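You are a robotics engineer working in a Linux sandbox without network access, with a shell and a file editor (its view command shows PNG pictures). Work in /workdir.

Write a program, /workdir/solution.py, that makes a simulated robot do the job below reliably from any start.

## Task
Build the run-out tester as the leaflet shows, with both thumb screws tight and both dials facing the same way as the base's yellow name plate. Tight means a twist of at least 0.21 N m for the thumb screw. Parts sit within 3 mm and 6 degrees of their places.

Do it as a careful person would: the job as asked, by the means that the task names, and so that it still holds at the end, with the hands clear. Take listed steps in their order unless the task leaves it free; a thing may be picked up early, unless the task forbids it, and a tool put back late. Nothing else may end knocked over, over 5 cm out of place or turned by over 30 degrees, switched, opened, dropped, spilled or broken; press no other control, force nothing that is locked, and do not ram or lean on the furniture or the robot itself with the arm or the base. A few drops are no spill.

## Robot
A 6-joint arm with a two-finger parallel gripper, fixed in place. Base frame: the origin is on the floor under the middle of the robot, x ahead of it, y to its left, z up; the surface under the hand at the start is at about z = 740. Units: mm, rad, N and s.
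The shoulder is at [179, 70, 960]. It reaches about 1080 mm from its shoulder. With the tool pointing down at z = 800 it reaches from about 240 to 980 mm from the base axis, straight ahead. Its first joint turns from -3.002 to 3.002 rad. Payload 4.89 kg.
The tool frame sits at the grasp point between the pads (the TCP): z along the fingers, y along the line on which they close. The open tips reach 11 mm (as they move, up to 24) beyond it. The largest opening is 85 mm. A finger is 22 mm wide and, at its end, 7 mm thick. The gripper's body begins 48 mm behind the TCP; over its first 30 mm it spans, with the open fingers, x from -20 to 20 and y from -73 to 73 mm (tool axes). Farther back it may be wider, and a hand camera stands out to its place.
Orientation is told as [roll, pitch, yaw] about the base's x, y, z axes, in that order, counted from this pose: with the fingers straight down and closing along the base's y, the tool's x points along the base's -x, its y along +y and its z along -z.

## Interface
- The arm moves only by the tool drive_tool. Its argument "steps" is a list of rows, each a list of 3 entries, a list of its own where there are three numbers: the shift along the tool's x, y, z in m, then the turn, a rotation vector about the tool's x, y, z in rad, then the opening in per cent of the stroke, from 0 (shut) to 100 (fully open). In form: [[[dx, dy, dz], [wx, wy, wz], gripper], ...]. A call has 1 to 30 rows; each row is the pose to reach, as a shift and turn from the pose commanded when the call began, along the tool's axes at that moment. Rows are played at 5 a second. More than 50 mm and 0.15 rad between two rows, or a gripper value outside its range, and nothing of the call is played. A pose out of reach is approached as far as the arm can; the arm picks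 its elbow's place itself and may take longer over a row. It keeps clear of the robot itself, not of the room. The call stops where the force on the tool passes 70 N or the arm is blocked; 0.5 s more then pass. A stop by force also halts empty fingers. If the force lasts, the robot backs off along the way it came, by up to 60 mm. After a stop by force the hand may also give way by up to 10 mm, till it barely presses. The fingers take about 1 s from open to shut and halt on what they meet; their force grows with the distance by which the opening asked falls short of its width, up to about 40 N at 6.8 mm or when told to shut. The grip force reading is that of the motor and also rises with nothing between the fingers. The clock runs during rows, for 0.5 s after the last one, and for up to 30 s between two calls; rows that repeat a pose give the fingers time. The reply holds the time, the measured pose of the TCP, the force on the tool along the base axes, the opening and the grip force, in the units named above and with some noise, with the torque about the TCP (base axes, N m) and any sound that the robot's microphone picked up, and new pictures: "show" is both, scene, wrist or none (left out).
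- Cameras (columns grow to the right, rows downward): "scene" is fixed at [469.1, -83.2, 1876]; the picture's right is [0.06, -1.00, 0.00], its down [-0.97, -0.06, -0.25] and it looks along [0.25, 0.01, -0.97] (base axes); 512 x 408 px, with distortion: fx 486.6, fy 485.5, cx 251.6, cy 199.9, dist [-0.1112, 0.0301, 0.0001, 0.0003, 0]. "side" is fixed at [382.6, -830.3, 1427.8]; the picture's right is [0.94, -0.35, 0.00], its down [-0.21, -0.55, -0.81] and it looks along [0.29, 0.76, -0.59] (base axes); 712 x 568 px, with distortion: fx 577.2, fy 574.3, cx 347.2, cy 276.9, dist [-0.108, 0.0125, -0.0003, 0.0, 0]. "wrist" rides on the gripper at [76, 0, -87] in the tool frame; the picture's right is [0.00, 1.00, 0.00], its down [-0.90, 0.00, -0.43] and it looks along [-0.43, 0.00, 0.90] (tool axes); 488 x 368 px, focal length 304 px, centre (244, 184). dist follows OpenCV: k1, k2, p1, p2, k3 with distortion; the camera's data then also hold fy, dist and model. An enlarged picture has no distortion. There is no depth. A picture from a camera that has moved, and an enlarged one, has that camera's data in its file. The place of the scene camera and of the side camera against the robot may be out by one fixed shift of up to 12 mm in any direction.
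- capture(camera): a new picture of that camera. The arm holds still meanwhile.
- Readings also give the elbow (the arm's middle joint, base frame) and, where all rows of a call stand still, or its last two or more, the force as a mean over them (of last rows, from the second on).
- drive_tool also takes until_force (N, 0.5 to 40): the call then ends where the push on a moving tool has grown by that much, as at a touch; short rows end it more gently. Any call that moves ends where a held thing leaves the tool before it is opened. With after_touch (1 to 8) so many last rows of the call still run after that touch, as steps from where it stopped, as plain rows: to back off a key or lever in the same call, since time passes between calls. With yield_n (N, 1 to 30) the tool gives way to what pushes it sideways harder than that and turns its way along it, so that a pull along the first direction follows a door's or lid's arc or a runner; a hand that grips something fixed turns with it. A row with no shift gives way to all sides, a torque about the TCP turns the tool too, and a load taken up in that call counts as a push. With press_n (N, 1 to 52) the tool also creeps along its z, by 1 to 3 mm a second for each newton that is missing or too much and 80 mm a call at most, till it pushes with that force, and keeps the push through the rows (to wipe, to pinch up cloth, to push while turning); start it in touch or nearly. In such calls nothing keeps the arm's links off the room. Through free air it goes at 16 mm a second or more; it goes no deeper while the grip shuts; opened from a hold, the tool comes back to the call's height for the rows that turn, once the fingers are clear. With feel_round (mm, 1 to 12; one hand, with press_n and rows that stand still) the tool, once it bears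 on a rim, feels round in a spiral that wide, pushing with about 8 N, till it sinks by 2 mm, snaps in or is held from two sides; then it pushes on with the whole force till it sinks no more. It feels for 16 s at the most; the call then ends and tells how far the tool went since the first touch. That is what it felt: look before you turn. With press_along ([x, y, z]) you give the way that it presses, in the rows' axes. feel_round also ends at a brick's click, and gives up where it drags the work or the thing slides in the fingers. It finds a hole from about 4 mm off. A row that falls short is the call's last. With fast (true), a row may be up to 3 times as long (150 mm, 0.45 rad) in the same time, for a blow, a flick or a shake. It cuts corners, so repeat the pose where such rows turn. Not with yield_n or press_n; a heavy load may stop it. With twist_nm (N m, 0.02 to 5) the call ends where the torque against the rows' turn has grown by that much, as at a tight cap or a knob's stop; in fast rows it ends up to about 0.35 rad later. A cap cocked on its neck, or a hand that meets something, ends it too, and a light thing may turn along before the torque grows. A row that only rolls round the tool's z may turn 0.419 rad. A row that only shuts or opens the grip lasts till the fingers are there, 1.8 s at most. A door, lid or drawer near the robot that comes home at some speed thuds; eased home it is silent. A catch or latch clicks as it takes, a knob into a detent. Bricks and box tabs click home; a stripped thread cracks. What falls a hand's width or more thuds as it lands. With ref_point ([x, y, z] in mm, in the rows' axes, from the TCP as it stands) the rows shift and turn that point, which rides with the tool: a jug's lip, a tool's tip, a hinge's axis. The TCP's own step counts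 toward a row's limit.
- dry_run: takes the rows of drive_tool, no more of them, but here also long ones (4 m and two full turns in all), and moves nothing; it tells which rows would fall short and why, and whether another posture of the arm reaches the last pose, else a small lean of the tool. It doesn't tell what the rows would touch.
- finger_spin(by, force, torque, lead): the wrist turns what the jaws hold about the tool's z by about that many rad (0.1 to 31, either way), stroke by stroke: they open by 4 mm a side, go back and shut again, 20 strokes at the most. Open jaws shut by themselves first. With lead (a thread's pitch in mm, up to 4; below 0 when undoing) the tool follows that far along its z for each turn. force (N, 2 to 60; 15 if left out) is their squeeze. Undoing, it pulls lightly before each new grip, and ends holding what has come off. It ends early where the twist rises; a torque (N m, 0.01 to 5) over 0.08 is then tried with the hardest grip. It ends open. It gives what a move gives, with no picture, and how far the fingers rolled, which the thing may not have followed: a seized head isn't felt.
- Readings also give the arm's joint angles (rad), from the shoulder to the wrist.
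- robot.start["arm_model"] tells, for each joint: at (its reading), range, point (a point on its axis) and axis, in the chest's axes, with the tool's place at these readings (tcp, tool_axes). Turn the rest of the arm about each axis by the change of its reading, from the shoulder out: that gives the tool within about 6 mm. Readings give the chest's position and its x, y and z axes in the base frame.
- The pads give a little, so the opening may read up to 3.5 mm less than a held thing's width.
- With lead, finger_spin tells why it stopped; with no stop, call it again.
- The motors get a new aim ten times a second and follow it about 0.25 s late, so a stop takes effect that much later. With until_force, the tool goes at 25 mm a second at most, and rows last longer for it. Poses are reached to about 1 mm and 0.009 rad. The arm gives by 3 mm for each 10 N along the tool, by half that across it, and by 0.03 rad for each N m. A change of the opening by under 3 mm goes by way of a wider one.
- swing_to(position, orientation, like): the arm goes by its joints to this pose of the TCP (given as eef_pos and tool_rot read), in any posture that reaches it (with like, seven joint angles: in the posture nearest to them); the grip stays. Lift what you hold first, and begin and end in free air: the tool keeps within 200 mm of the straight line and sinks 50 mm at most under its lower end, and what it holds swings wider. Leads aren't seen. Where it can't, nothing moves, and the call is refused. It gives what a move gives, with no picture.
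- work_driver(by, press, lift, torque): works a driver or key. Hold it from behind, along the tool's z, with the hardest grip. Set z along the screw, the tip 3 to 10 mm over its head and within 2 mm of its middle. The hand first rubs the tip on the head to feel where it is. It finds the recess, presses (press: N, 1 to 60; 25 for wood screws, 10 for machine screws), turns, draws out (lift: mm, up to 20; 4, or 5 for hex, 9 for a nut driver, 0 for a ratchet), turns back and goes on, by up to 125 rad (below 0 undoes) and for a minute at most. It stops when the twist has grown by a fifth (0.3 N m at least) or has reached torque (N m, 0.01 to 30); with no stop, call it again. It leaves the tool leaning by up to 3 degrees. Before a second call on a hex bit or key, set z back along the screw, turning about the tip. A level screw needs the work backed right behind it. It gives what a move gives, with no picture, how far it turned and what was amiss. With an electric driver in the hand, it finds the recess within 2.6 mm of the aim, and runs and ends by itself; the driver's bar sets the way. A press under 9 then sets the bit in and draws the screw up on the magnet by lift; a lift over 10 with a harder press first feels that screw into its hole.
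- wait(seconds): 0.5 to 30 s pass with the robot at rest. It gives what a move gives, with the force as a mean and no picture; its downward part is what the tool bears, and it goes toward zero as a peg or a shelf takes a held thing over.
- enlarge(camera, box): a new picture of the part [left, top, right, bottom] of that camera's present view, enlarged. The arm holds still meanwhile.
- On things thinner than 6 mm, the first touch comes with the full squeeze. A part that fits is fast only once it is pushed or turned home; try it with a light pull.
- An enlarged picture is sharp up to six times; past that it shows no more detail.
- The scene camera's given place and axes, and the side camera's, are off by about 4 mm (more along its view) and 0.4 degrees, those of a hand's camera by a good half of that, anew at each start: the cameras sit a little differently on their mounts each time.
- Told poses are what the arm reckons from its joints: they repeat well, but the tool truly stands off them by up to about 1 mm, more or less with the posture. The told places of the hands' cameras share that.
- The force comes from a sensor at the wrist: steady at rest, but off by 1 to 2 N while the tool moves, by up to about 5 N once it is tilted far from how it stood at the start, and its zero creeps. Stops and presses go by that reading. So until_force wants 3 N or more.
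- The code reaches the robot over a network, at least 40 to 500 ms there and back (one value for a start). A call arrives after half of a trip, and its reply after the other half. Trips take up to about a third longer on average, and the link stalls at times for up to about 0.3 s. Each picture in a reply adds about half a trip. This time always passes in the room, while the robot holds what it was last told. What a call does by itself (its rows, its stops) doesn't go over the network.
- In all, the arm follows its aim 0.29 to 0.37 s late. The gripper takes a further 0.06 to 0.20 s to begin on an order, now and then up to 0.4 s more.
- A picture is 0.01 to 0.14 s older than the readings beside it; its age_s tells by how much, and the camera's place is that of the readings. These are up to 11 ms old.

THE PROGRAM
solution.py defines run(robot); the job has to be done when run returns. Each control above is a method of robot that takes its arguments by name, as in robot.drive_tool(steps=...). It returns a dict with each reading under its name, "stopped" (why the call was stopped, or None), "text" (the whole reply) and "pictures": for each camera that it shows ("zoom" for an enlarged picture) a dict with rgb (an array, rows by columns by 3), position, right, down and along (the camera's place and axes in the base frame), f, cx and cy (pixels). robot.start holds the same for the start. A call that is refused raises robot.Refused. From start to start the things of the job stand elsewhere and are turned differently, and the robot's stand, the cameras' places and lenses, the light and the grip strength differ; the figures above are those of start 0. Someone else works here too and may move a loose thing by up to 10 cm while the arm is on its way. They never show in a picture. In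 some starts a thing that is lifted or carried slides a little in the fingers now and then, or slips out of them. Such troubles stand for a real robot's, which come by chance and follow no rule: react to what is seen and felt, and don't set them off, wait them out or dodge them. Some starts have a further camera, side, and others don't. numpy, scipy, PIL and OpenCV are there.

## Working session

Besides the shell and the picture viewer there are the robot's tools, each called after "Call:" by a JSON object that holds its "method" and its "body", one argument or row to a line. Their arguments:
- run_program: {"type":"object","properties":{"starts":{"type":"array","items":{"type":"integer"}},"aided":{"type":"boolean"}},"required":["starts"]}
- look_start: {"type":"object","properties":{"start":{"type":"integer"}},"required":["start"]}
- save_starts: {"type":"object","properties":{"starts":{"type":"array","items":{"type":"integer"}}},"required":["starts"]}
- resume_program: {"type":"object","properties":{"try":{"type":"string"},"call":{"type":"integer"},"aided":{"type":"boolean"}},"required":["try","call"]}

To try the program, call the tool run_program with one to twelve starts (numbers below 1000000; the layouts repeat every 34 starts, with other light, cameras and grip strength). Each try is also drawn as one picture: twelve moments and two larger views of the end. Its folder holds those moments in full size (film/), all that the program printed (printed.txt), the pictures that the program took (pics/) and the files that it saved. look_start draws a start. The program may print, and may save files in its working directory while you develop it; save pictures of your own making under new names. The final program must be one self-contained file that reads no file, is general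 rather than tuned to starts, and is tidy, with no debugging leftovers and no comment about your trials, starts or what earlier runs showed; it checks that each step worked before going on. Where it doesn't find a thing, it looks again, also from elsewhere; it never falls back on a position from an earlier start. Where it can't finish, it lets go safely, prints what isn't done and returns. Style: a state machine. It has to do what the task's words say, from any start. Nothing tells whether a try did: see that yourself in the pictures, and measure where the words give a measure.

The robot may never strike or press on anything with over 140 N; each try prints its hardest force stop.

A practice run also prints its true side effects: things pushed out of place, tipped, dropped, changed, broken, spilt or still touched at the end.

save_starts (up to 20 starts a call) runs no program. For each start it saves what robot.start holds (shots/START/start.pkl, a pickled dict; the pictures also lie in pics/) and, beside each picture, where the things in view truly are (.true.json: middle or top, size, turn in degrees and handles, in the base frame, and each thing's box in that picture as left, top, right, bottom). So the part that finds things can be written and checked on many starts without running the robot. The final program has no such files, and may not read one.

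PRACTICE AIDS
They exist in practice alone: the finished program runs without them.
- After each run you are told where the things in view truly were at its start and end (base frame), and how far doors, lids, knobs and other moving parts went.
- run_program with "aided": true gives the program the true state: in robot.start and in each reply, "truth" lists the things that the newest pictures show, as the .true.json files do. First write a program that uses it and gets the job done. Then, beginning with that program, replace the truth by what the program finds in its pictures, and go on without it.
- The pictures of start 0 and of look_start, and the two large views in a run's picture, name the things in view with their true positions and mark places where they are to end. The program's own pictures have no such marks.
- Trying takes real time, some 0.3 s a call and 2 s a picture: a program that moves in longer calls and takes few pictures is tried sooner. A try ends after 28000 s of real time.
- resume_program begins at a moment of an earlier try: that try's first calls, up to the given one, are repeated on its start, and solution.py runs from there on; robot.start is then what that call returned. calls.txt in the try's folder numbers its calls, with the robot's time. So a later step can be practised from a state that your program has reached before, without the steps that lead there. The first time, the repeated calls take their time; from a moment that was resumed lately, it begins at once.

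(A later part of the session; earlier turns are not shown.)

```bash
cd /workdir; cat src/g_job.py
```

```text
# ---------------------------------------------------------------- the job

PARKS = [pose([200, -380, 1090], rot(-1.2 * EZ) @ TOOL_DOWN), pose([40, 450, 1090], rot(1.4 * EZ) @ TOOL_DOWN)]
# What is on the table, in the order in which it is best told apart.
STOCK = {BASE: 1, BRIDGE: 1, SCREW_RACK: 1, PIN_RACK: 1, DIAL: 2, CRADLE: 1, VEE: 2, SCREW: 2,
         COLLAR: 2, PIN: 1, STOP: 1, BUSH: 2, PILLAR: 2, BAR: 1, DOWEL: 4}
DOUBTFUL = 0.4
BAR_PLAY = 6.0
# By how many degrees a long part may have swung between the fingers, in the order in which that is tried.
SWINGS = {DIAL: (0, 3.3, -3.3, 6.6, -6.6, 0), SCREW: (0, 1.3, -1.3, 0)}
# The screws' pitch, the way that they go when turned in, the least turn that this takes, and the twist to reach.
THREAD_PITCH, THREAD_LENGTH, THREAD_TURN, TIGHT = 1.25, 7.5, 20.0, 0.3


@dataclass(eq=False)
class Seat:
    """A part's place on the base. The part slides into it by depth, and the fingers stay over floor."""
    shape: Shape
    place: np.ndarray
    depth: float
    floor: float
    mate: "Seat" = None
    part: Thing = None
    tight: bool = False
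    setbacks: int = 0


def leaflet_steps():
    """The seats in the leaflet's order."""
    ends, sides = (-PILLAR_X, PILLAR_X), (-BUSH_X, BUSH_X)
    bridge = Seat(BRIDGE, pose([0, 0, 86]), 8, 75)
    collars = [Seat(COLLAR, pose([x, 0, 95]), 3, 98, bridge) for x in ends]
    bushes = [Seat(BUSH, pose([x, 0, 87.3]), 11, 98, bridge) for x in sides]
    return [*(Seat(DOWEL, pose([x, y, 13]), 14, BASE_TOP) for x, y in DOWEL_HOLES),
            *(Seat(VEE, pose([x, 0, BASE_TOP]), 18, BASE_TOP) for x in (-66, 66)),
            Seat(STOP, pose([STOP_X, 0, 13]), 14, BASE_TOP),
            Seat(BAR, pose([-88, 0, 59.5], lying(0)), 18, BASE_TOP),
            *(Seat(PILLAR, pose([x, 0, BASE_TOP - SOCKET_DEPTH]), SOCKET_DEPTH, BASE_TOP) for x in ends),
            bridge, *collars,
            *(Seat(SCREW, pose([x, 0, BASE_TOP - SOCKET_DEPTH]), 87, 108, collar) for x, collar in zip(ends, collars)),
            Seat(PIN, pose([0, 0, 65.5]), 32.5, 98, bridge), *bushes,
            *(Seat(DIAL, pose([x, 0, 65.5]), 42, 98, bush) for x, bush in zip(sides, bushes))]


class Stuck(Exception):
    """The job cannot go on."""


class Job:
    """A state machine: each state is a method that returns the next one."""

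    def __init__(self, robot):
        self.arm, self.seats, self.things = Arm(robot), leaflet_steps(), []
        self.base = self.table = self.gain = self.scene_error = None
        self.seat, self.parks = self.seats[0], list(PARKS)
        self.part = self.move = self.leave = self.in_hand = self.trouble = None
        self.phantoms, self.misses, self.waiting, self.spots, self.uncovered = [], [], [], [], []
        self.swept, self.inspected, self.refusals = False, False, 0
        self.chest, self.wall = Thing(CHEST, np.eye(4), True), None

    # ------------------------------------------------------------ helpers

    def others(self, *without):
        """The things on the table, but for these and the one in the hand."""
        return [t for t in self.things if t not in without and (t is not self.part or self.in_hand is None)]

    def room(self, *without, margin=USUAL_MARGIN):
        return Room(self.arm.linkage, [*self.others(*without), *filter(None, (self.chest, self.wall))], margin)

    def screens(self, *without):
        held = [] if self.in_hand is None or self.part in without else [(self.part.shape, self.arm.T @ self.in_hand)]
        return [(t.shape, t.T) for t in self.others(*without)] + held

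    def loose(self, shape):
        return [t for t in self.things if t.shape is shape and not t.built]

    def missing(self):
        return [s for s, count in STOCK.items() if sum(t.shape is s for t in self.things) < count]

    def doubtful(self):
        return [t for t in self.things if t.trust < DOUBTFUL]

    def neighbours(self, part, distance):
        """The things within a distance of a part, the nearest first."""
        tree = cKDTree(part.points)
        gaps = {t: tree.query(t.points[::3], distance_upper_bound=distance)[0].min() for t in self.others(part)
                if norm(t.middle - part.middle) < t.shape.radius + part.shape.radius + distance}
        return sorted((t for t in gaps if gaps[t] < distance), key=gaps.get)

    def movable(self, thing):
        return thing.shape in GRIPS and not thing.built and thing not in self.waiting

    def lift_for(self, part):
        """How far a part has to rise to be free of what is round it."""
        points, low = self.room(part).points, part.points[:, 2].min()
        beside = cKDTree(part.points[:, :2]).query(points[:, :2], distance_upper_bound=8)[0] < 8
        return max(STANDOFF, min(points[beside, 2].max(initial=0) - low + 12, 110))

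    def burdens(self, part):
        """The loose parts that lie on a part."""
        above = (part.points[::2, None] + np.outer(np.arange(4, 60, 3), EZ)).reshape(-1, 3)
        return [t for t in self.neighbours(part, 30) if self.movable(t) and t.middle[2] > part.middle[2] - 2
                and t.shape.inside(apply(inv(t.T), above), -1.0).sum() > 3]

    def travel(self, T, opening=STROKE):
        """Goes to a pose by a way that clears everything; an empty hand takes that opening. Tells whether it got there."""
        arm = self.arm
        held = None if self.in_hand is None else (self.part.shape, self.in_hand)
        poses = self.room().route(arm.q, arm.linkage.joints(T), arm.width if held else max(arm.width, opening), held)
        if poses is None:
            return False
        arm.opening = arm.opening if held else opening
        done = arm.drive([*poses[:-1], T], rest=2)
        arm.settle()
        return done

    def look_from(self, target, distance, slant, avoid=()):
        T = self.room(self.part).viewpoint(target, distance, slant, self.arm.mount, self.arm.q, STROKE, avoid)
        return T is not None and self.travel(T)

    def chart(self, points=None, margin=0):
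        """A picture of the hand camera in which to find things."""
        view, self.gain = in_standard_colours(self.arm.photo(points, margin), self.things, self.gain)
        return Chart(view)

    def move_base(self, T):
        change = T @ inv(self.base.T)
        for thing in self.things:
            thing.T = change @ thing.T if thing.built else thing.T

    def seat_pose(self, seat):
        T = self.base.T @ seat.place
        if seat.mate:
            mate, nominal = seat.mate.part.T, self.base.T @ seat.mate.place
            point = apply(mate @ inv(nominal), T[:3, 3]) if seat.mate.shape is BRIDGE else mate[:3, 3]
            T = pose([*point[:2], T[2, 3]], T[:3, :3])
        return T

    def seat_site(self, room, twist=0.0):
        seat = self.seat
        return Site(room, seat.shape, self.seat_pose(seat) @ turn(twist * EZ), LEAVING, self.base.T[2, 3] + seat.floor,
                    seat.depth + 45, self.misses, aimed=seat.shape is not BAR)

    def destination(self):
        return self.move.target if self.move.aside else self.seat_pose(self.seat) @ turn(self.move.twist * EZ)

    def holding(self):
        return self.move.width - 4.5 < self.arm.width < self.move.width + 3

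    def grip_trouble(self):
        """The state that deals with a grip that has gone wrong, or None."""
        if self.arm.width < 2.5:
            survey = self.start_over("it slipped out")
            return survey if self.move.aside else self.peek
        if not self.holding() and not self.move.aside:
            self.setback("it has turned in the fingers")
            return self.set_aside
        return None

    def setback(self, what, weight=1):
        print(f"{self.seat.shape.name}: {what}")
        self.seat.setbacks += weight
        if self.seat.setbacks > 16:
            raise Stuck(what)

    def start_over(self, what, weight=1):
        """Gives up what is known of the part's place."""
        self.things = [t for t in self.things if t is not self.part or t.built]
        self.part = self.in_hand = None
        self.setback(what, weight)
        return self.survey

    # ------------------------------------------------------------ finding things

    def survey(self):
        """Maps the table with the scene camera."""
        self.travel(self.parks[0])
        view = self.arm.scene_map()
        if self.scene_error is None and not self.calibrate(view):
            self.parks.reverse()
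            return self.start_over("the base was not found", 4)
        view.T = self.scene_error @ view.T
        chart = Chart(view)
        leaflet = Thing(LEAFLET, chart.find_leaflet().T)
        chart.explain(leaflet)
        self.table = chart.table_outline()
        chart.keep_to(self.table)
        self.wall = Thing(WALL, far_edge(self.table), True)
        for base in chart.find(BASE, 0.45)[:1]:
            if gap(base.T, self.base.T)[0] > 3:
                self.move_base(base.T)
        built = [t for t in self.things if t.built]
        for thing in built:
            chart.explain(thing)
        stayed = [t for t in self.others() if not t.built and t.shape is not LEAFLET and t.trust == 1 and chart.confirm(t)]
        self.things = [leaflet, *built, *stayed] + [self.part] * (self.in_hand is not None)
        self.take_stock(chart, 0.28)
        patches = sorted(chart.leftovers(), key=lambda uv: not any(chart.has_colour(uv, s) for s in self.missing()))
        self.spots = [view.on_level(uv.mean(0), TABLE_Z + 25) for uv in patches[:8]]
        self.swept = False
        return self.search if self.in_hand is None else self.carry

    def take_stock(self, chart, least_score):
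        """Adds the missing things that a chart shows. Those of one colour vie for its patches, the larger ones first."""
        for colour in dict.fromkeys(shape.colour for shape in STOCK):
            while True:
                found = [Thing(shape, f.T, trust=f.score) for shape in self.missing() if shape.colour == colour
                         for f in chart.find(shape, least_score)]
                found = [t for t in found if all(p.shape is not t.shape or norm(t.middle - p.middle) > 10 for p in self.phantoms)]
                if not found:
                    break
                self.things.append(max(found, key=lambda t: t.trust + 0.002 * t.shape.radius))
                chart.explain(self.things[-1])

    def account_for(self, chart, things, spare=None):
        """Corrects the places of these things by a chart of the hand camera, and takes them out of it. Returns those that it belies."""
        belied = []
        for thing in things:
            if not thing.built:
                found = fit(thing.shape, thing.T, [chart.view], (1.5, 1.5, 0.01), (1e-4, 1e-4, 0.005), 2.5, self.screens(thing))
                if found.score > 0.4 and found.samples > 40:
                    thing.T, thing.trust = found.T, thing.trust if thing.shape in GRIPS else 1.0
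                elif found.score < 0.15 and found.samples > 60 and thing.trust > 0 and thing.shape in STOCK:
                    belied.append(thing)
            chart.explain(thing, spare)
        return belied

    def scan(self, spot, slant=0.0):
        """Looks round a spot with the hand camera, which overrules the map there, for the things that are missing."""
        if not self.look_from(spot, 290, slant):
            return
        chart = self.chart()
        chart.keep_to(self.table)
        sought = {shape.colour for shape in self.missing()}
        unsure = [t for t in self.things if norm(t.middle - spot) < 90 and t.trust < (1 if t.shape.colour in sought else DOUBTFUL)]
        self.things = [t for t in self.things if t not in unsure]
        self.account_for(chart, [t for t in self.things if norm(t.middle - spot) < 330 + t.shape.radius])
        self.take_stock(chart, 0.45)
        for thing in unsure:
            if thing.trust >= DOUBTFUL and thing.shape in self.missing() and not any(
                    t.shape.colour == thing.shape.colour and norm(t.middle - thing.middle) < 15 for t in self.things):
                self.things.append(thing)
                chart.explain(thing)
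        for uv in chart.leftovers()[:3]:
            shapes = [s for s in self.missing() if s in GRIPS and chart.has_colour(uv, s)]
            if shapes and norm(chart.view.on_level(uv.mean(0), spot[2]) - spot) < 120:
                self.examine(chart, uv, shapes)
        self.take_stock(chart, 0.28)

    def examine(self, chart, uv, shapes):
        """Looks at a patch from two more sides and adds the thing, of one of these shapes, that is propped up there."""
        charts, spot = [chart], chart.view.on_level(uv.mean(0), TABLE_Z + 25)
        for _ in range(2):
            if self.look_from(spot, 260, 35 * DEG, [unit(spot - c.view.eye) for c in charts]):
                charts.append(self.chart(spot + np.array([[0, 0, -25], [0, 0, 60]]), 60))
                for thing in self.things:
                    charts[-1].explain(thing)
        found, shape = max(((fit_propped(s, uv, charts, self.others()), s) for s in shapes), key=lambda pair: pair[0].score)
        if found.score > 0.33:
            self.things.append(Thing(shape, found.T))
            chart.explain(self.things[-1])

    def search(self):
        """Looks at the spots that the map leaves in doubt."""
        for thing in self.doubtful():
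            if thing in self.things:
                self.scan(thing.middle)
        while self.spots and self.missing():
            self.scan(self.spots.pop(0))
        self.spots = []
        return self.choose

    def calibrate(self, scene):
        """Finds the errors of both cameras' given places from pictures of the base. Tells whether it saw the base."""
        arm, chart = self.arm, Chart(scene)
        leaflet = Thing(LEAFLET, chart.find_leaflet().T)
        chart.explain(leaflet)
        finds = chart.find(BASE, 0.2)
        if not finds:
            return False
        seen = fit(BASE, finds[0].T, [scene], (5, 5, 20), LEVEL_TURN)
        self.base = Thing(BASE, pose([*seen.T[:2, 3], TABLE_Z], seen.T[:3, :3]), True)
        self.things, views = [leaflet, self.base], []
        outward = azimuth(seen.T[:3, 3] - arm.linkage.shoulder)
        for height, yaw in ((260, -1.7), (260, 0), (260, 1.7), (135, 1.7), (135, 0), (135, -1.7)):
            if self.travel(pose(self.base.T[:3, 3] + height * EZ, rot((outward + yaw) * EZ) @ TOOL_DOWN)):
                views.append(arm.photo())
        if len(views) < 3:
            return False
        poses = [self.base.T @ turn(a * DEG * EZ) for a in (-1, 0, 1)]
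        rough = search(BASE, poses, [Responses(v, 3.0) for v in views[:3]], 35, 1.5)[0]
        error, found = fit_mount(BASE, rough.T, views)
        if found.score < 0.3:
            return False
        arm.mount, self.base.T = arm.mount @ error, found.T
        self.scene_error = found.T @ inv(seen.T)
        self.gain = in_standard_colours(views[1], self.things, None)[1]
        return True

    def sweep(self):
        """Goes over the table with the hand camera for a missing part, and then lifts what it could lie under."""
< truncated lines 304-506 >
...e.T, (45 + (0 if aside else self.seat.depth)) * EZ))
        if state := self.grip_trouble():
            return state
        if not arrived:
            self.misses.append(self.leave.T)
            self.setback("the way to the seat is blocked")
            return self.survey
        if not aside and not self.follow_base(arm.photo()):
            self.setback("the base is not where it was")
            return self.survey
        return self.aim

    def follow_base(self, view):
        """Corrects the base's place by a picture; a leap has to fit clearly better. Tells whether the base may be there."""
        near, far = (fit(BASE, self.base.T, [view], (play, play, 0.01), (1e-4, 1e-4, swing), reach, self.screens(self.base))
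                     for play, swing, reach in ((0.7, 0.002, 2.0), (3, 0.03, 4.0)))
        found = far if far.score > near.score + 0.08 else near
        if found.score > 0.3 and found.samples > 100:
            self.move_base(found.T)
        return found.score > 0.2 or found.samples < 100

    def set_aside(self):
        """Looks for a free spot on which the part can be left as it is held: at rest, or else as flat as may be."""
        room, shape, now = self.room(), self.part.shape, (self.arm.T @ self.in_hand)[:3, :3]
        swings = [rot(a * DEG * self.arm.T[:3, 1]) @ now for a in range(-90, 91, 15)]
        swings.sort(key=lambda R: ((shape.points.mean(0) - shape.points) @ R[2]).max())
        for R in [rest[0] for rest in RESTS[shape]] + swings:
            for T in staging_poses(room, self.table, shape, R, 1 if shape.round and R[2, 2] == 1 else 360):
                if Site(room, shape, T, LEAVING).stance(self.move.grasp).T is not None:
                    self.move = replace(self.move, target=T, aside=True)
                    return self.carry
        raise Stuck("there is no room to put it down")

    def pinch(self):
        """The point, in the tool's frame, midway between the places where the pads bear on the part."""
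        points = apply(self.in_hand, self.part.shape.points)
        off_pad = np.maximum(abs(points - (tip_reach(self.move.width) - 19) * EZ)[:, ::2] - [11, 19], 0).max(1)
        bearing = abs(points[:, 1]) - 10 * off_pad
        return points[bearing > bearing.max() - 0.8].mean(0) * [1, 0, 1]

    def measure_in_hand(self, view):
        """Finds where the part sits between the fingers; it may have slid or turned there."""
        shape, held, pinch = self.part.shape, self.in_hand, self.pinch()
        own = [View(view.rgb, self.arm.mount, view.f, view.centre, [(view.screens[0][0], np.eye(4))])]
        tilt = (0.06, 0.06, 0.06) if shape is DIAL else (0.02, 0.06, 0.02)
        found = fit(shape, held, own, (0.35, 0.2, 0.6), tilt, 2.0, pivot=pinch)
        if found.score < 0.56 or norm(apply(found.T @ inv(held), pinch) - pinch) > 1.2 or gap(found.T, held)[1] > 2.5 * DEG:
            starts = [(shifted(turned_about(held, pinch, rot(a * DEG * EY)), shift), pinch + shift)
                      for shift in np.array(list(product((-4, 0, 4), (0,), range(-3, 13, 3)))) for a in (-19, -11, -5, 0, 5, 11, 19)]
            other = max((fit(shape, T, own, (1.2, 0.2, 1.2), tilt, 2.0, pivot=p) for T, p in starts),
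                        key=lambda f: f.score - 0.003 * norm(apply(f.T, shape.points) - apply(held, shape.points)).mean())
            found = other if other.score > found.score + 0.08 else found
        return found

    def tool_for(self, target):
        """The tool's pose that puts the held part at a target, turned as little as may be from the present."""
        now, shape = self.arm.T @ self.in_hand, self.part.shape
        T = min(twins(shape, target), key=lambda P: gap(P, now)[1])
        if shape.round:
            T = pose(T[:3, 3], align(now[:3, 2], T[:3, 2]) @ now[:3, :3])
        return T @ inv(self.in_hand)

    def measure_mate(self, view):
        """Finds, in a close picture, the thing that the part goes into. Tells whether it may be there."""
        mate = self.seat.mate.part if self.seat.mate else self.base
        found = fit(mate.shape, mate.T, [view], (0.7, 0.7, 0.01), (1e-4, 1e-4, 0.002), 2.0, self.screens(mate))
        if found.score > 0.35 and self.seat.mate:
            mate.T = found.T
        elif found.score > 0.35:
            self.move_base(found.T)
        return found.score > 0.18 or found.samples < 50

    def aim(self):
        """Measures part and seat in one picture, close to each other."""
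        arm, seat, part = self.arm, self.seat, self.part
        height = 16 + (0 if self.move.aside else seat.depth)
        arm.line(shifted(self.tool_for(self.destination()), height * EZ), 8.0, rest=2, until_force=8)
        arm.settle()
        if state := self.grip_trouble():
            return state
        points = apply(arm.T @ self.in_hand, part.shape.points)
        view = arm.photo(np.vstack([points, points[points[:, 2] < points[:, 2].min() + 3] - 22 * EZ]), 12)
        found = self.measure_in_hand(view)
        if found.score > 0.25:
            self.in_hand = found.T
        if self.move.aside:
            return self.put_down
        if not self.measure_mate(view) and seat.setbacks % 4 == 0:
            arm.rise(30)
            self.setback("the seat is not where it was")
            return self.survey
        return self.insert

    def let_go(self):
        arm = self.arm
        self.part.T, self.in_hand = arm.T @ self.in_hand, None
        arm.grip(self.leave.opening)
        arm.rise(STANDOFF)

    def put_down(self):
        """Lowers the part onto the table."""
        arm, T = self.arm, self.tool_for(self.move.target)
        arm.line(shifted(T, 5 * EZ), 5.0, until_force=6)
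        arm.line(shifted(T, -4 * EZ), 1.0, until_force=3)
        self.let_go()
        self.part.T = resting(self.part.shape, self.move.target[:3, :3], self.part.middle, TABLE_Z)
        self.part = self.waiting[0] if self.waiting else self.part
        return self.peek if self.refusals and not self.trouble else self.choose

    def enter(self):
        """Brings the part's foot over its seat, and returns the tool's pose for the seated part.

        A long part may have swung between the fingers unseen, so its tip is tried in the hole to either side.
        """
        arm, seat, held, pinch = self.arm, self.seat, self.in_hand, self.pinch()
        for swing in SWINGS.get(seat.shape, (0,)):
            self.in_hand = turned_about(held, pinch, rot(swing * DEG * EY))
            T = shifted(self.tool_for(self.destination()), BAR_PLAY * (seat.shape is BAR) * self.base.T[:3, 0])
            arm.line(shifted(T, (seat.depth + 5) * EZ), 5.0, until_force=8)
            if seat.shape not in SWINGS or arm.line(shifted(T, (seat.depth - 7) * EZ), 1.5, until_force=5):
                break
            arm.rise(5 + seat.depth + T[2, 3] - arm.goal[2, 3])
        return T

    def push_home(self, T):
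        """Slides the part down to a pose of the tool, feeling round where it catches. Returns how far it falls short."""
        arm, seat = self.arm, self.seat
        for tries_left in (2, 1, 0):
            arm.line(pose([*arm.goal[:2, 3], T[2, 3] - 6], T[:3, :3]), 2.0, until_force=8)
            short = arm.T[2, 3] - T[2, 3]
            if short < max(seat.depth - 5, 1.2) or not tries_left:
                short = arm.press(15)[2, 3] - T[2, 3]
                if short < 2.2 or seat.shape is BAR:
                    break
            if not tries_left or seat.shape is DIAL and short > 26:
                break
            arm.press(15, feel_round=4)
        return short

    def insert(self):
        """Slides the part into its seat and pushes it home. The bar goes in clear of the end stop."""
        arm, seat = self.arm, self.seat
        T = self.enter()
        short = self.push_home(T) if norm((arm.T - T)[:2, 3]) < 5 else seat.depth
        if not self.holding():
            arm.rise(seat.depth + STANDOFF)
            return self.grip_trouble() or self.aim
        if short > 2.8:
            arm.rise(seat.depth + 30 - min(short, seat.depth))
            self.setback("it does not go in")
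            self.refusals += 1
            return self.aim if self.refusals < 3 else self.set_aside
        self.refusals = 0
        self.let_go()
        return self.slide_bar if seat.shape is BAR else self.look if self.move.twist else self.check

    def slide_bar(self):
        """Pushes the bar along its vees up to the end stop, with the side of the shut fingers."""
        arm, along = self.arm, self.base.T[:3, 0]
        point = apply(self.seat_pose(self.seat), BAR.high[2] * EZ) + 11.5 * along + (tip_reach(0) - 5) * EZ
        ends = [pose(point, rot((azimuth(along) + a) * EZ) @ TOOL_DOWN) for a in (0, np.pi)]
        for end in sorted(ends, key=lambda T: gap(T, arm.T)[1]):
            start = shifted(end, (BAR_PLAY + 16) * along)
            if self.travel(shifted(start, 30 * EZ), 0):
                pushed = arm.line(start, 5.0, until_force=6) and (arm.line(end, 2.0, until_force=6) or gap(arm.T, end)[0] < 2)
                arm.line(shifted(arm.goal, 4 * along), 2.0, rest=0)
                arm.rise(STANDOFF)
                if pushed:
                    return self.check
        self.setback("it does not slide up to the stop")
        return self.look

    def seat_views(self):
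        """Pictures of the seat from above and from the side."""
        points, views = apply(self.seat_pose(self.seat), self.seat.shape.points), []
        for slant in (0, 40 * DEG):
            if self.look_from(points.mean(0), 210 + 0.5 * self.seat.shape.radius, slant):
                views.append(self.arm.photo(points, 20))
        return views or [self.arm.photo(points, 20)]

    def find_in_seat(self, views, play):
        """The part's best fit in its seat, where it may stand proud and a dial may face any way."""
        shape, T = self.seat.shape, self.seat_pose(self.seat)
        wrong = [shifted(T, z * EZ) for z in (4, 8, 13)] + [T @ turn(a * DEG * EZ) for a in range(15, 360, 15) if shape is DIAL]
        right, *others = (fit(shape, P, views, (play, play, 3), (0.005, 0.005, 0.1), 2.0, self.screens(self.part)) for P in (T, *wrong))
        return max([right] + [f for f in others if f.score > right.score + 0.08], key=lambda f: f.score)

    def sits_right(self, views, play=1.0):
        """Updates the part's pose from pictures of its seat, and tells whether it sits right."""
        found, T = self.find_in_seat(views, play), self.seat_pose(self.seat)
        right = found.score > 0.28 and found.T[2, 3] < T[2, 3] + 2 + play and gap(found.T, T)[1] < 4 * DEG
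        self.part.T = pose([*found.T[:2, 3], T[2, 3]], T[:3, :3]) if right else found.T
        return right

    def seat_is_taken(self):
        """Whether a part shows in the seat; if so, that becomes the part at hand."""
        self.part, self.refusals = None, 0
        found = self.find_in_seat(self.seat_views(), 1.0)
        if found.score > 0.42:
            self.part = Thing(self.seat.shape, found.T)
            self.things.append(self.part)
        return self.part is not None

    def peek(self):
        """Looks whether a part has dropped into the seat."""
        return self.check if self.seat_is_taken() else self.survey

    def check(self):
        """Looks whether the part sits in its seat. The bar, a dial and any part in doubt get a closer look."""
        seat, part = self.seat, self.part
        points = apply(self.seat_pose(seat), part.shape.points)
        plain = part.shape not in (BAR, DIAL) and self.sits_right([self.arm.photo(points, 16)], 0.2)
        if not (plain or self.sits_right(self.seat_views())):
            self.setback("it does not sit right")
            return self.look
        part.built, seat.part = True, part
        return self.tighten if seat.shape is SCREW else self.choose

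    def tighten(self):
        """Grips the screw's head from above and turns it down until it is tight."""
        arm, part = self.arm, self.part
        head = apply(part.T, 106.5 * EZ) + (tip_reach(29.6) - 7) * EZ
        T = pose(head, rot((azimuth(head - arm.linkage.shoulder) - 0.2) * EZ) @ TOOL_DOWN)
        if self.travel(shifted(T, 40 * EZ), 42):
            found = fit(SCREW, part.T, [arm.photo(part.points)], (1.5, 1.5, 0.3), 1e-4, 2.0, self.screens(part))
            T = shifted(T, (found.T - part.T)[:3, 3] * [1, 1, 0] * (found.score > 0.3))
            arm.line(T, 4.0, until_force=6)
        if gap(arm.T, T)[0] > 3:
            self.setback("its head cannot be reached", 3)
            return self.tighten
        turned = 0
        while True:
            rolled, tight = arm.spin(by=31, force=15, torque=TIGHT, lead=THREAD_PITCH)
            turned += rolled
            if tight and turned > THREAD_TURN:
                break
            if tight:
                self.setback("it jams before it is down", 4)
                turned -= arm.spin(by=-4, force=15, lead=-THREAD_PITCH)[0]
                arm.grip(42)
            elif turned > 3 * THREAD_TURN or rolled < 1:
                self.setback("it is not tight yet", 3)
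        arm.rise(STANDOFF)
        part.T, self.seat.tight = shifted(part.T, -THREAD_LENGTH * EZ), True
        return self.choose

    def inspect(self):
        """Looks once more at the first dial, beside which the second was set."""
        self.seat, self.inspected = self.seats[-2], True
        self.part = self.seat.part
        if self.sits_right(self.seat_views()):
            return self.finish
        self.part.built, self.seat.part = False, None
        self.setback("it has been disturbed")
        return self.look

    def give_up(self):
        """Frees the hand. If even setting the part aside fails, it is lowered onto whatever is under it."""
        if self.in_hand is not None:
            self.arm.line(shifted(self.arm.goal, (TABLE_Z - self.arm.goal[2, 3]) * EZ), 4.0, until_force=4)
            self.leave = Stance(0, self.arm.T, self.arm.width + 10)
            self.let_go()
        return self.finish

    def finish(self):
        """Takes the hand away and reports."""
        if self.arm.width < 60 and self.arm.T[2, 3] < TABLE_Z + 200:
            self.arm.rise(STANDOFF)
        self.travel(self.parks[0])
        undone = [seat.shape.name + (" (not tight)" if seat.part else "") for seat in self.seats
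                  if seat.part is None or seat.shape is SCREW and not seat.tight]
        print(f"Stopped, as {self.trouble}. Not done: {', '.join(undone)}." if self.trouble else "The run-out tester is built.")


def run(robot):
    job = Job(robot)
    state, stops = job.survey, 0
    while state and stops < 3:
        try:
            state = state()
        except (Stuck, robot.Refused) as trouble:
            job.trouble, stops = job.trouble or str(trouble), stops + 1
            state = job.set_aside if job.in_hand is not None and stops == 1 else job.give_up
```

```bash
cd /workdir; sed -n 300,510p src/g_job.py
```

```text
        return True

    def sweep(self):
        """Goes over the table with the hand camera for a missing part, and then lifts what it could lie under."""
        if not self.swept:
            self.swept, self.phantoms = True, []
            if self.seat_is_taken():
                return self.check
            spots = [np.array([x, y, TABLE_Z]) for x, y in product(range(460, 1100, 190), range(-600, 520, 220))]
            spots = [p for p in spots if cv2.pointPolygonTest(self.table[:, :2].astype(np.float32), p[:2], True) > -40]
            for spot in sorted(spots, key=lambda p: norm(p - self.base.middle)):
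                if not self.loose(self.seat.shape):
                    self.scan(spot, 12 * DEG * (self.seat.setbacks % 3))
            return self.choose
        for cover in self.loose(DIAL) + self.loose(BRIDGE):
            if cover not in self.uncovered:
                self.uncovered.append(cover)
                self.spots, self.waiting = [cover.middle], []
                return self.turn_to(cover)
        self.parks.reverse()
        return self.start_over("it was not found", 5)

    # ------------------------------------------------------------ choosing

    def choose(self):
        """Picks the next seat and a part for it."""
        seat = next((s for s in self.seats if s.part is None), None)
        if seat is None or self.trouble:
            return self.finish if self.trouble or self.inspected else self.inspect
        if seat is not self.seat:
            self.seat, self.misses = seat, []
        parts, self.waiting = self.loose(seat.shape), []
        if self.part not in parts:
            self.part = None
        if self.spots or not parts:
            return self.search if self.spots else self.sweep
        on_base = self.burdens(self.base)
        self.part = self.part or min(parts, key=lambda t: (
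            t not in on_base, len(self.burdens(t)), len(self.neighbours(t, 20)), norm(t.middle - self.base.middle)))
        return self.look

    def obstacles(self):
        """The loose parts that lie on the part or, if that is on its way to its seat, on the base."""
        on_base = [] if self.waiting else [t for t in self.burdens(self.base) if t is not self.part]
        return self.burdens(self.part) + on_base

    def turn_to(self, other):
        """Lets the part wait while another is set aside."""
        self.setback(f"the {other.shape.name} is in the way")
        self.waiting.append(self.part)
        self.part = other
        return self.look

    def lose_sight(self, what):
        """Uncovers a part that does not show well, or else strikes it from the stock."""
        for other in self.burdens(self.part):
            return self.turn_to(other)
        self.phantoms.append(self.part)
        return self.start_over(what)

    def look_again_for(self, other):
        """Seeks a neighbour of the part close by and, failing that, on a new map."""
        self.setback(f"the {other.shape.name} beside it is not where it was")
        other.trust = 0
        self.scan(other.middle)
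        if other.shape not in self.missing():
            return self.choose
        self.phantoms.append(other)
        return self.survey

    def look(self):
        """Measures the part and its neighbours with the hand camera, from two sides where there is doubt."""
        part, shape = self.part, self.part.shape
        distance = 210 + 0.5 * shape.radius
        if not self.look_from(part.middle, distance, 0):
            return self.start_over("there is no view of it")
        chart = self.chart(part.points, 32)
        views, near = [chart.view], self.neighbours(part, 110)
        for other in self.account_for(chart, near, part):
            return self.look_again_for(other)
        chart.keep_to(self.table)
        known = fit(shape, part.T, views, LEVEL, LEVEL_TURN, 2.5, self.screens(part))
        finds = [f for f in chart.find(shape, 0.25) if known.score < 0.5 or norm(apply(f.T, shape.middle) - part.middle) < 25]
        if known.score > (0.4 if part.trust < 1 else 0.28) and not any(same_place(shape, known.T, f.T) for f in finds):
            finds = sorted([*finds, Find(known.T, known.score - 0.05, 0.05)], key=lambda f: -f.score)
        if not finds:
            return self.lose_sight("it is not where it was")
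        finds = [f for f in finds if f.score > finds[0].score - 0.1 and norm(apply(f.T, shape.middle) - apply(finds[0].T, shape.middle)) < 25]
        found = fit(shape, finds[0].T, views, LEVEL, LEVEL_TURN, 1.5)
        part.T = found.T
        if shape is DIAL:
            finds.append(Find(found.T @ turn(np.pi * EZ), found.score, finds[0].handicap))
        if len(finds) > 1 or found.score < 0.5 or self.neighbours(part, 6):
            lengthwise = [unit(side * part.T[:3, 2] - EZ) for side in (-0.84, 0.84) if shape.round and abs(part.T[2, 2]) < 0.7]
            if self.look_from(part.middle, distance, 40 * DEG, [unit(part.middle - chart.view.eye), *lengthwise]):
                slanted = self.chart(np.vstack([part.points, part.points + 25 * EZ]), 15)
                for thing in near:
                    slanted.explain(thing, part)
                found = likeliest_pose(shape, finds, [chart, slanted], near)
        if found.score < 0.28 and part.trust < 1:
            return self.lose_sight("its pose is not clear")
        part.T, part.trust = found.T, 1.0
        if shape.round and abs(part.T[2, 2]) > 0.9 and near:
            part.T = turned_about(part.T, part.middle, rot((azimuth(near[0].T[:3, 0]) - azimuth(part.T[:3, 0])) * EZ))
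        return self.plan

    def best_way(self, room, part, to_seat):
        """The best move that brings a part to the seat or nearer to it, or else just out of the way.

        A dial that the arm cannot seat facing the front is seated facing another way first, and then taken from above.
        """
        target, lift = self.seat_site(room) if to_seat else None, self.lift_for(part)
        sideways = unit(np.cross(part.middle - self.arm.linkage.shoulder, EZ))
        for lean in (0, 8 * DEG, 16 * DEG) if part.shape is BRIDGE else (0,):
            T = turned_about(part.T, part.middle, rot(lean * sideways))
            source = Site(room, part.shape, shifted(T, 12 * lean * EZ), TAKING, rise=lift, misses=self.misses)
            move = target and best_move(source, target)
            if not move or move.cost > 8:
                move = cheapest([move, staging_move(source, target, self.table)])
            for twist in np.array([90, 180, 270]) * DEG if target and part.shape is DIAL and (not move or move.cost > 12) else ():
                detour = best_move(source, self.seat_site(room, twist))
                move = cheapest([move, detour and replace(detour, cost=detour.cost + 8, twist=twist)])
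            if move:
                return move
        return None

    def plan(self):
        """Chooses how to move the part, or which other part to set aside first."""
        part, to_seat = self.part, not self.waiting
        for other in self.obstacles():
            return self.turn_to(other)
        self.move = self.best_way(self.room(part), part, to_seat)
        if not self.move or to_seat and self.move.take.cost > 3:
            options = {}
            around = self.neighbours(Thing(part.shape, self.seat_pose(self.seat)), 45) if to_seat and not self.move else []
            for other in [t for t in self.neighbours(part, 45)[:4] + around if self.movable(t) and t is not part]:
                after = self.best_way(self.room(part, other), part, to_seat)
                if after and (not self.move or after.cost < self.move.cost - 2):
                    first = self.best_way(self.room(other), other, False)
                    options[other] = after.cost + (first.cost if first else 40)
            if options and (not self.move or min(options.values()) < self.move.cost):
                return self.turn_to(min(options, key=options.get))
        if not self.move and len(self.misses) % 4 < 2:
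            self.move = self.best_way(self.room(part, margin=LEAST_MARGIN), part, to_seat)
        return self.pick if self.move else self.nudge

    def nudge(self):
        """Pushes a part that cannot be gripped to where it can be, or else makes room round it."""
        arm, part = self.arm, self.part
        push = best_push(self.room(part, margin=LEAST_MARGIN), part, self.table, self.misses)
        if push is None:
            for other in filter(self.movable, self.neighbours(part, 45)):
                return self.turn_to(other)
            return self.start_over("there is no way to grip it", 2)
        start, end = push
        self.setback("it has to be pushed clear")
        self.misses.append(start)
        if self.travel(shifted(start, 30 * EZ), 0):
            arm.line(start, 3.0, until_force=5)
            if gap(arm.T, start)[0] < 2.5:
                arm.line(end, 2.0, until_force=12)
                part.T = shifted(part.T, (arm.T - start)[:3, 3] * [0.8, 0.8, 0])
                arm.line(shifted(arm.goal, 4 * unit((start - end)[:3, 3])), 2.0, rest=0)
            arm.rise(30)
        return self.look

    # ------------------------------------------------------------ moving a part

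    def pick(self):
        """Checks the part's place from just above, grips it and lifts it."""
        arm, part, take = self.arm, self.part, self.move.take
        if not self.travel(shifted(take.T, STANDOFF * EZ), take.opening):
            self.misses.append(take.T)
            return self.start_over("the way to it is blocked")
        found = fit(part.shape, part.T, [arm.photo(part.points)], (2, 2, 0.1), LEVEL_TURN, 2.5, self.screens(part))
        if found.score < 0.3:
            self.setback("it has moved")
            return self.look
        T, held = found.T @ inv(part.T) @ take.T, inv(take.T) @ self.move.source
        part.T = found.T
        arm.line(shifted(T, 35 * EZ), rest=0)
        arm.line(T, 4.0, until_force=6)
        trouble = "the fingers met something"
        if gap(arm.T, T)[0] < 2.5:
            held = shifted(held, (inv(arm.T) @ T)[:3, 3] * [1, 0, 1])
            arm.grip(0)
            trouble = None if self.holding() else "the grip failed"
        if trouble:
            self.misses.append(T)
            arm.grip(take.opening)
            arm.rise(STANDOFF)
            self.setback(trouble)
            self.spots = [part.middle] if self.missing() else []
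            return self.search if self.spots else self.look
        self.in_hand = held
        arm.rise(self.lift_for(part))
        return self.grip_trouble() or self.carry

    def carry(self):
        """Brings the part over its target, and checks that the base is where it was."""
        arm, room, aside = self.arm, self.room(), self.move.aside
        site = Site(room, self.part.shape, self.move.target, LEAVING) if aside else self.seat_site(room, self.move.twist)
        self.leave = site.stance(self.move.grasp)
        if self.leave.T is None:
            self.setback("there is no room at the target")
            return self.set_aside
        arrived = self.travel(shifted(self.leave.T, (45 + (0 if aside else self.seat.depth)) * EZ))
        if state := self.grip_trouble():
            return state
        if not arrived:
            self.misses.append(self.leave.T)
```

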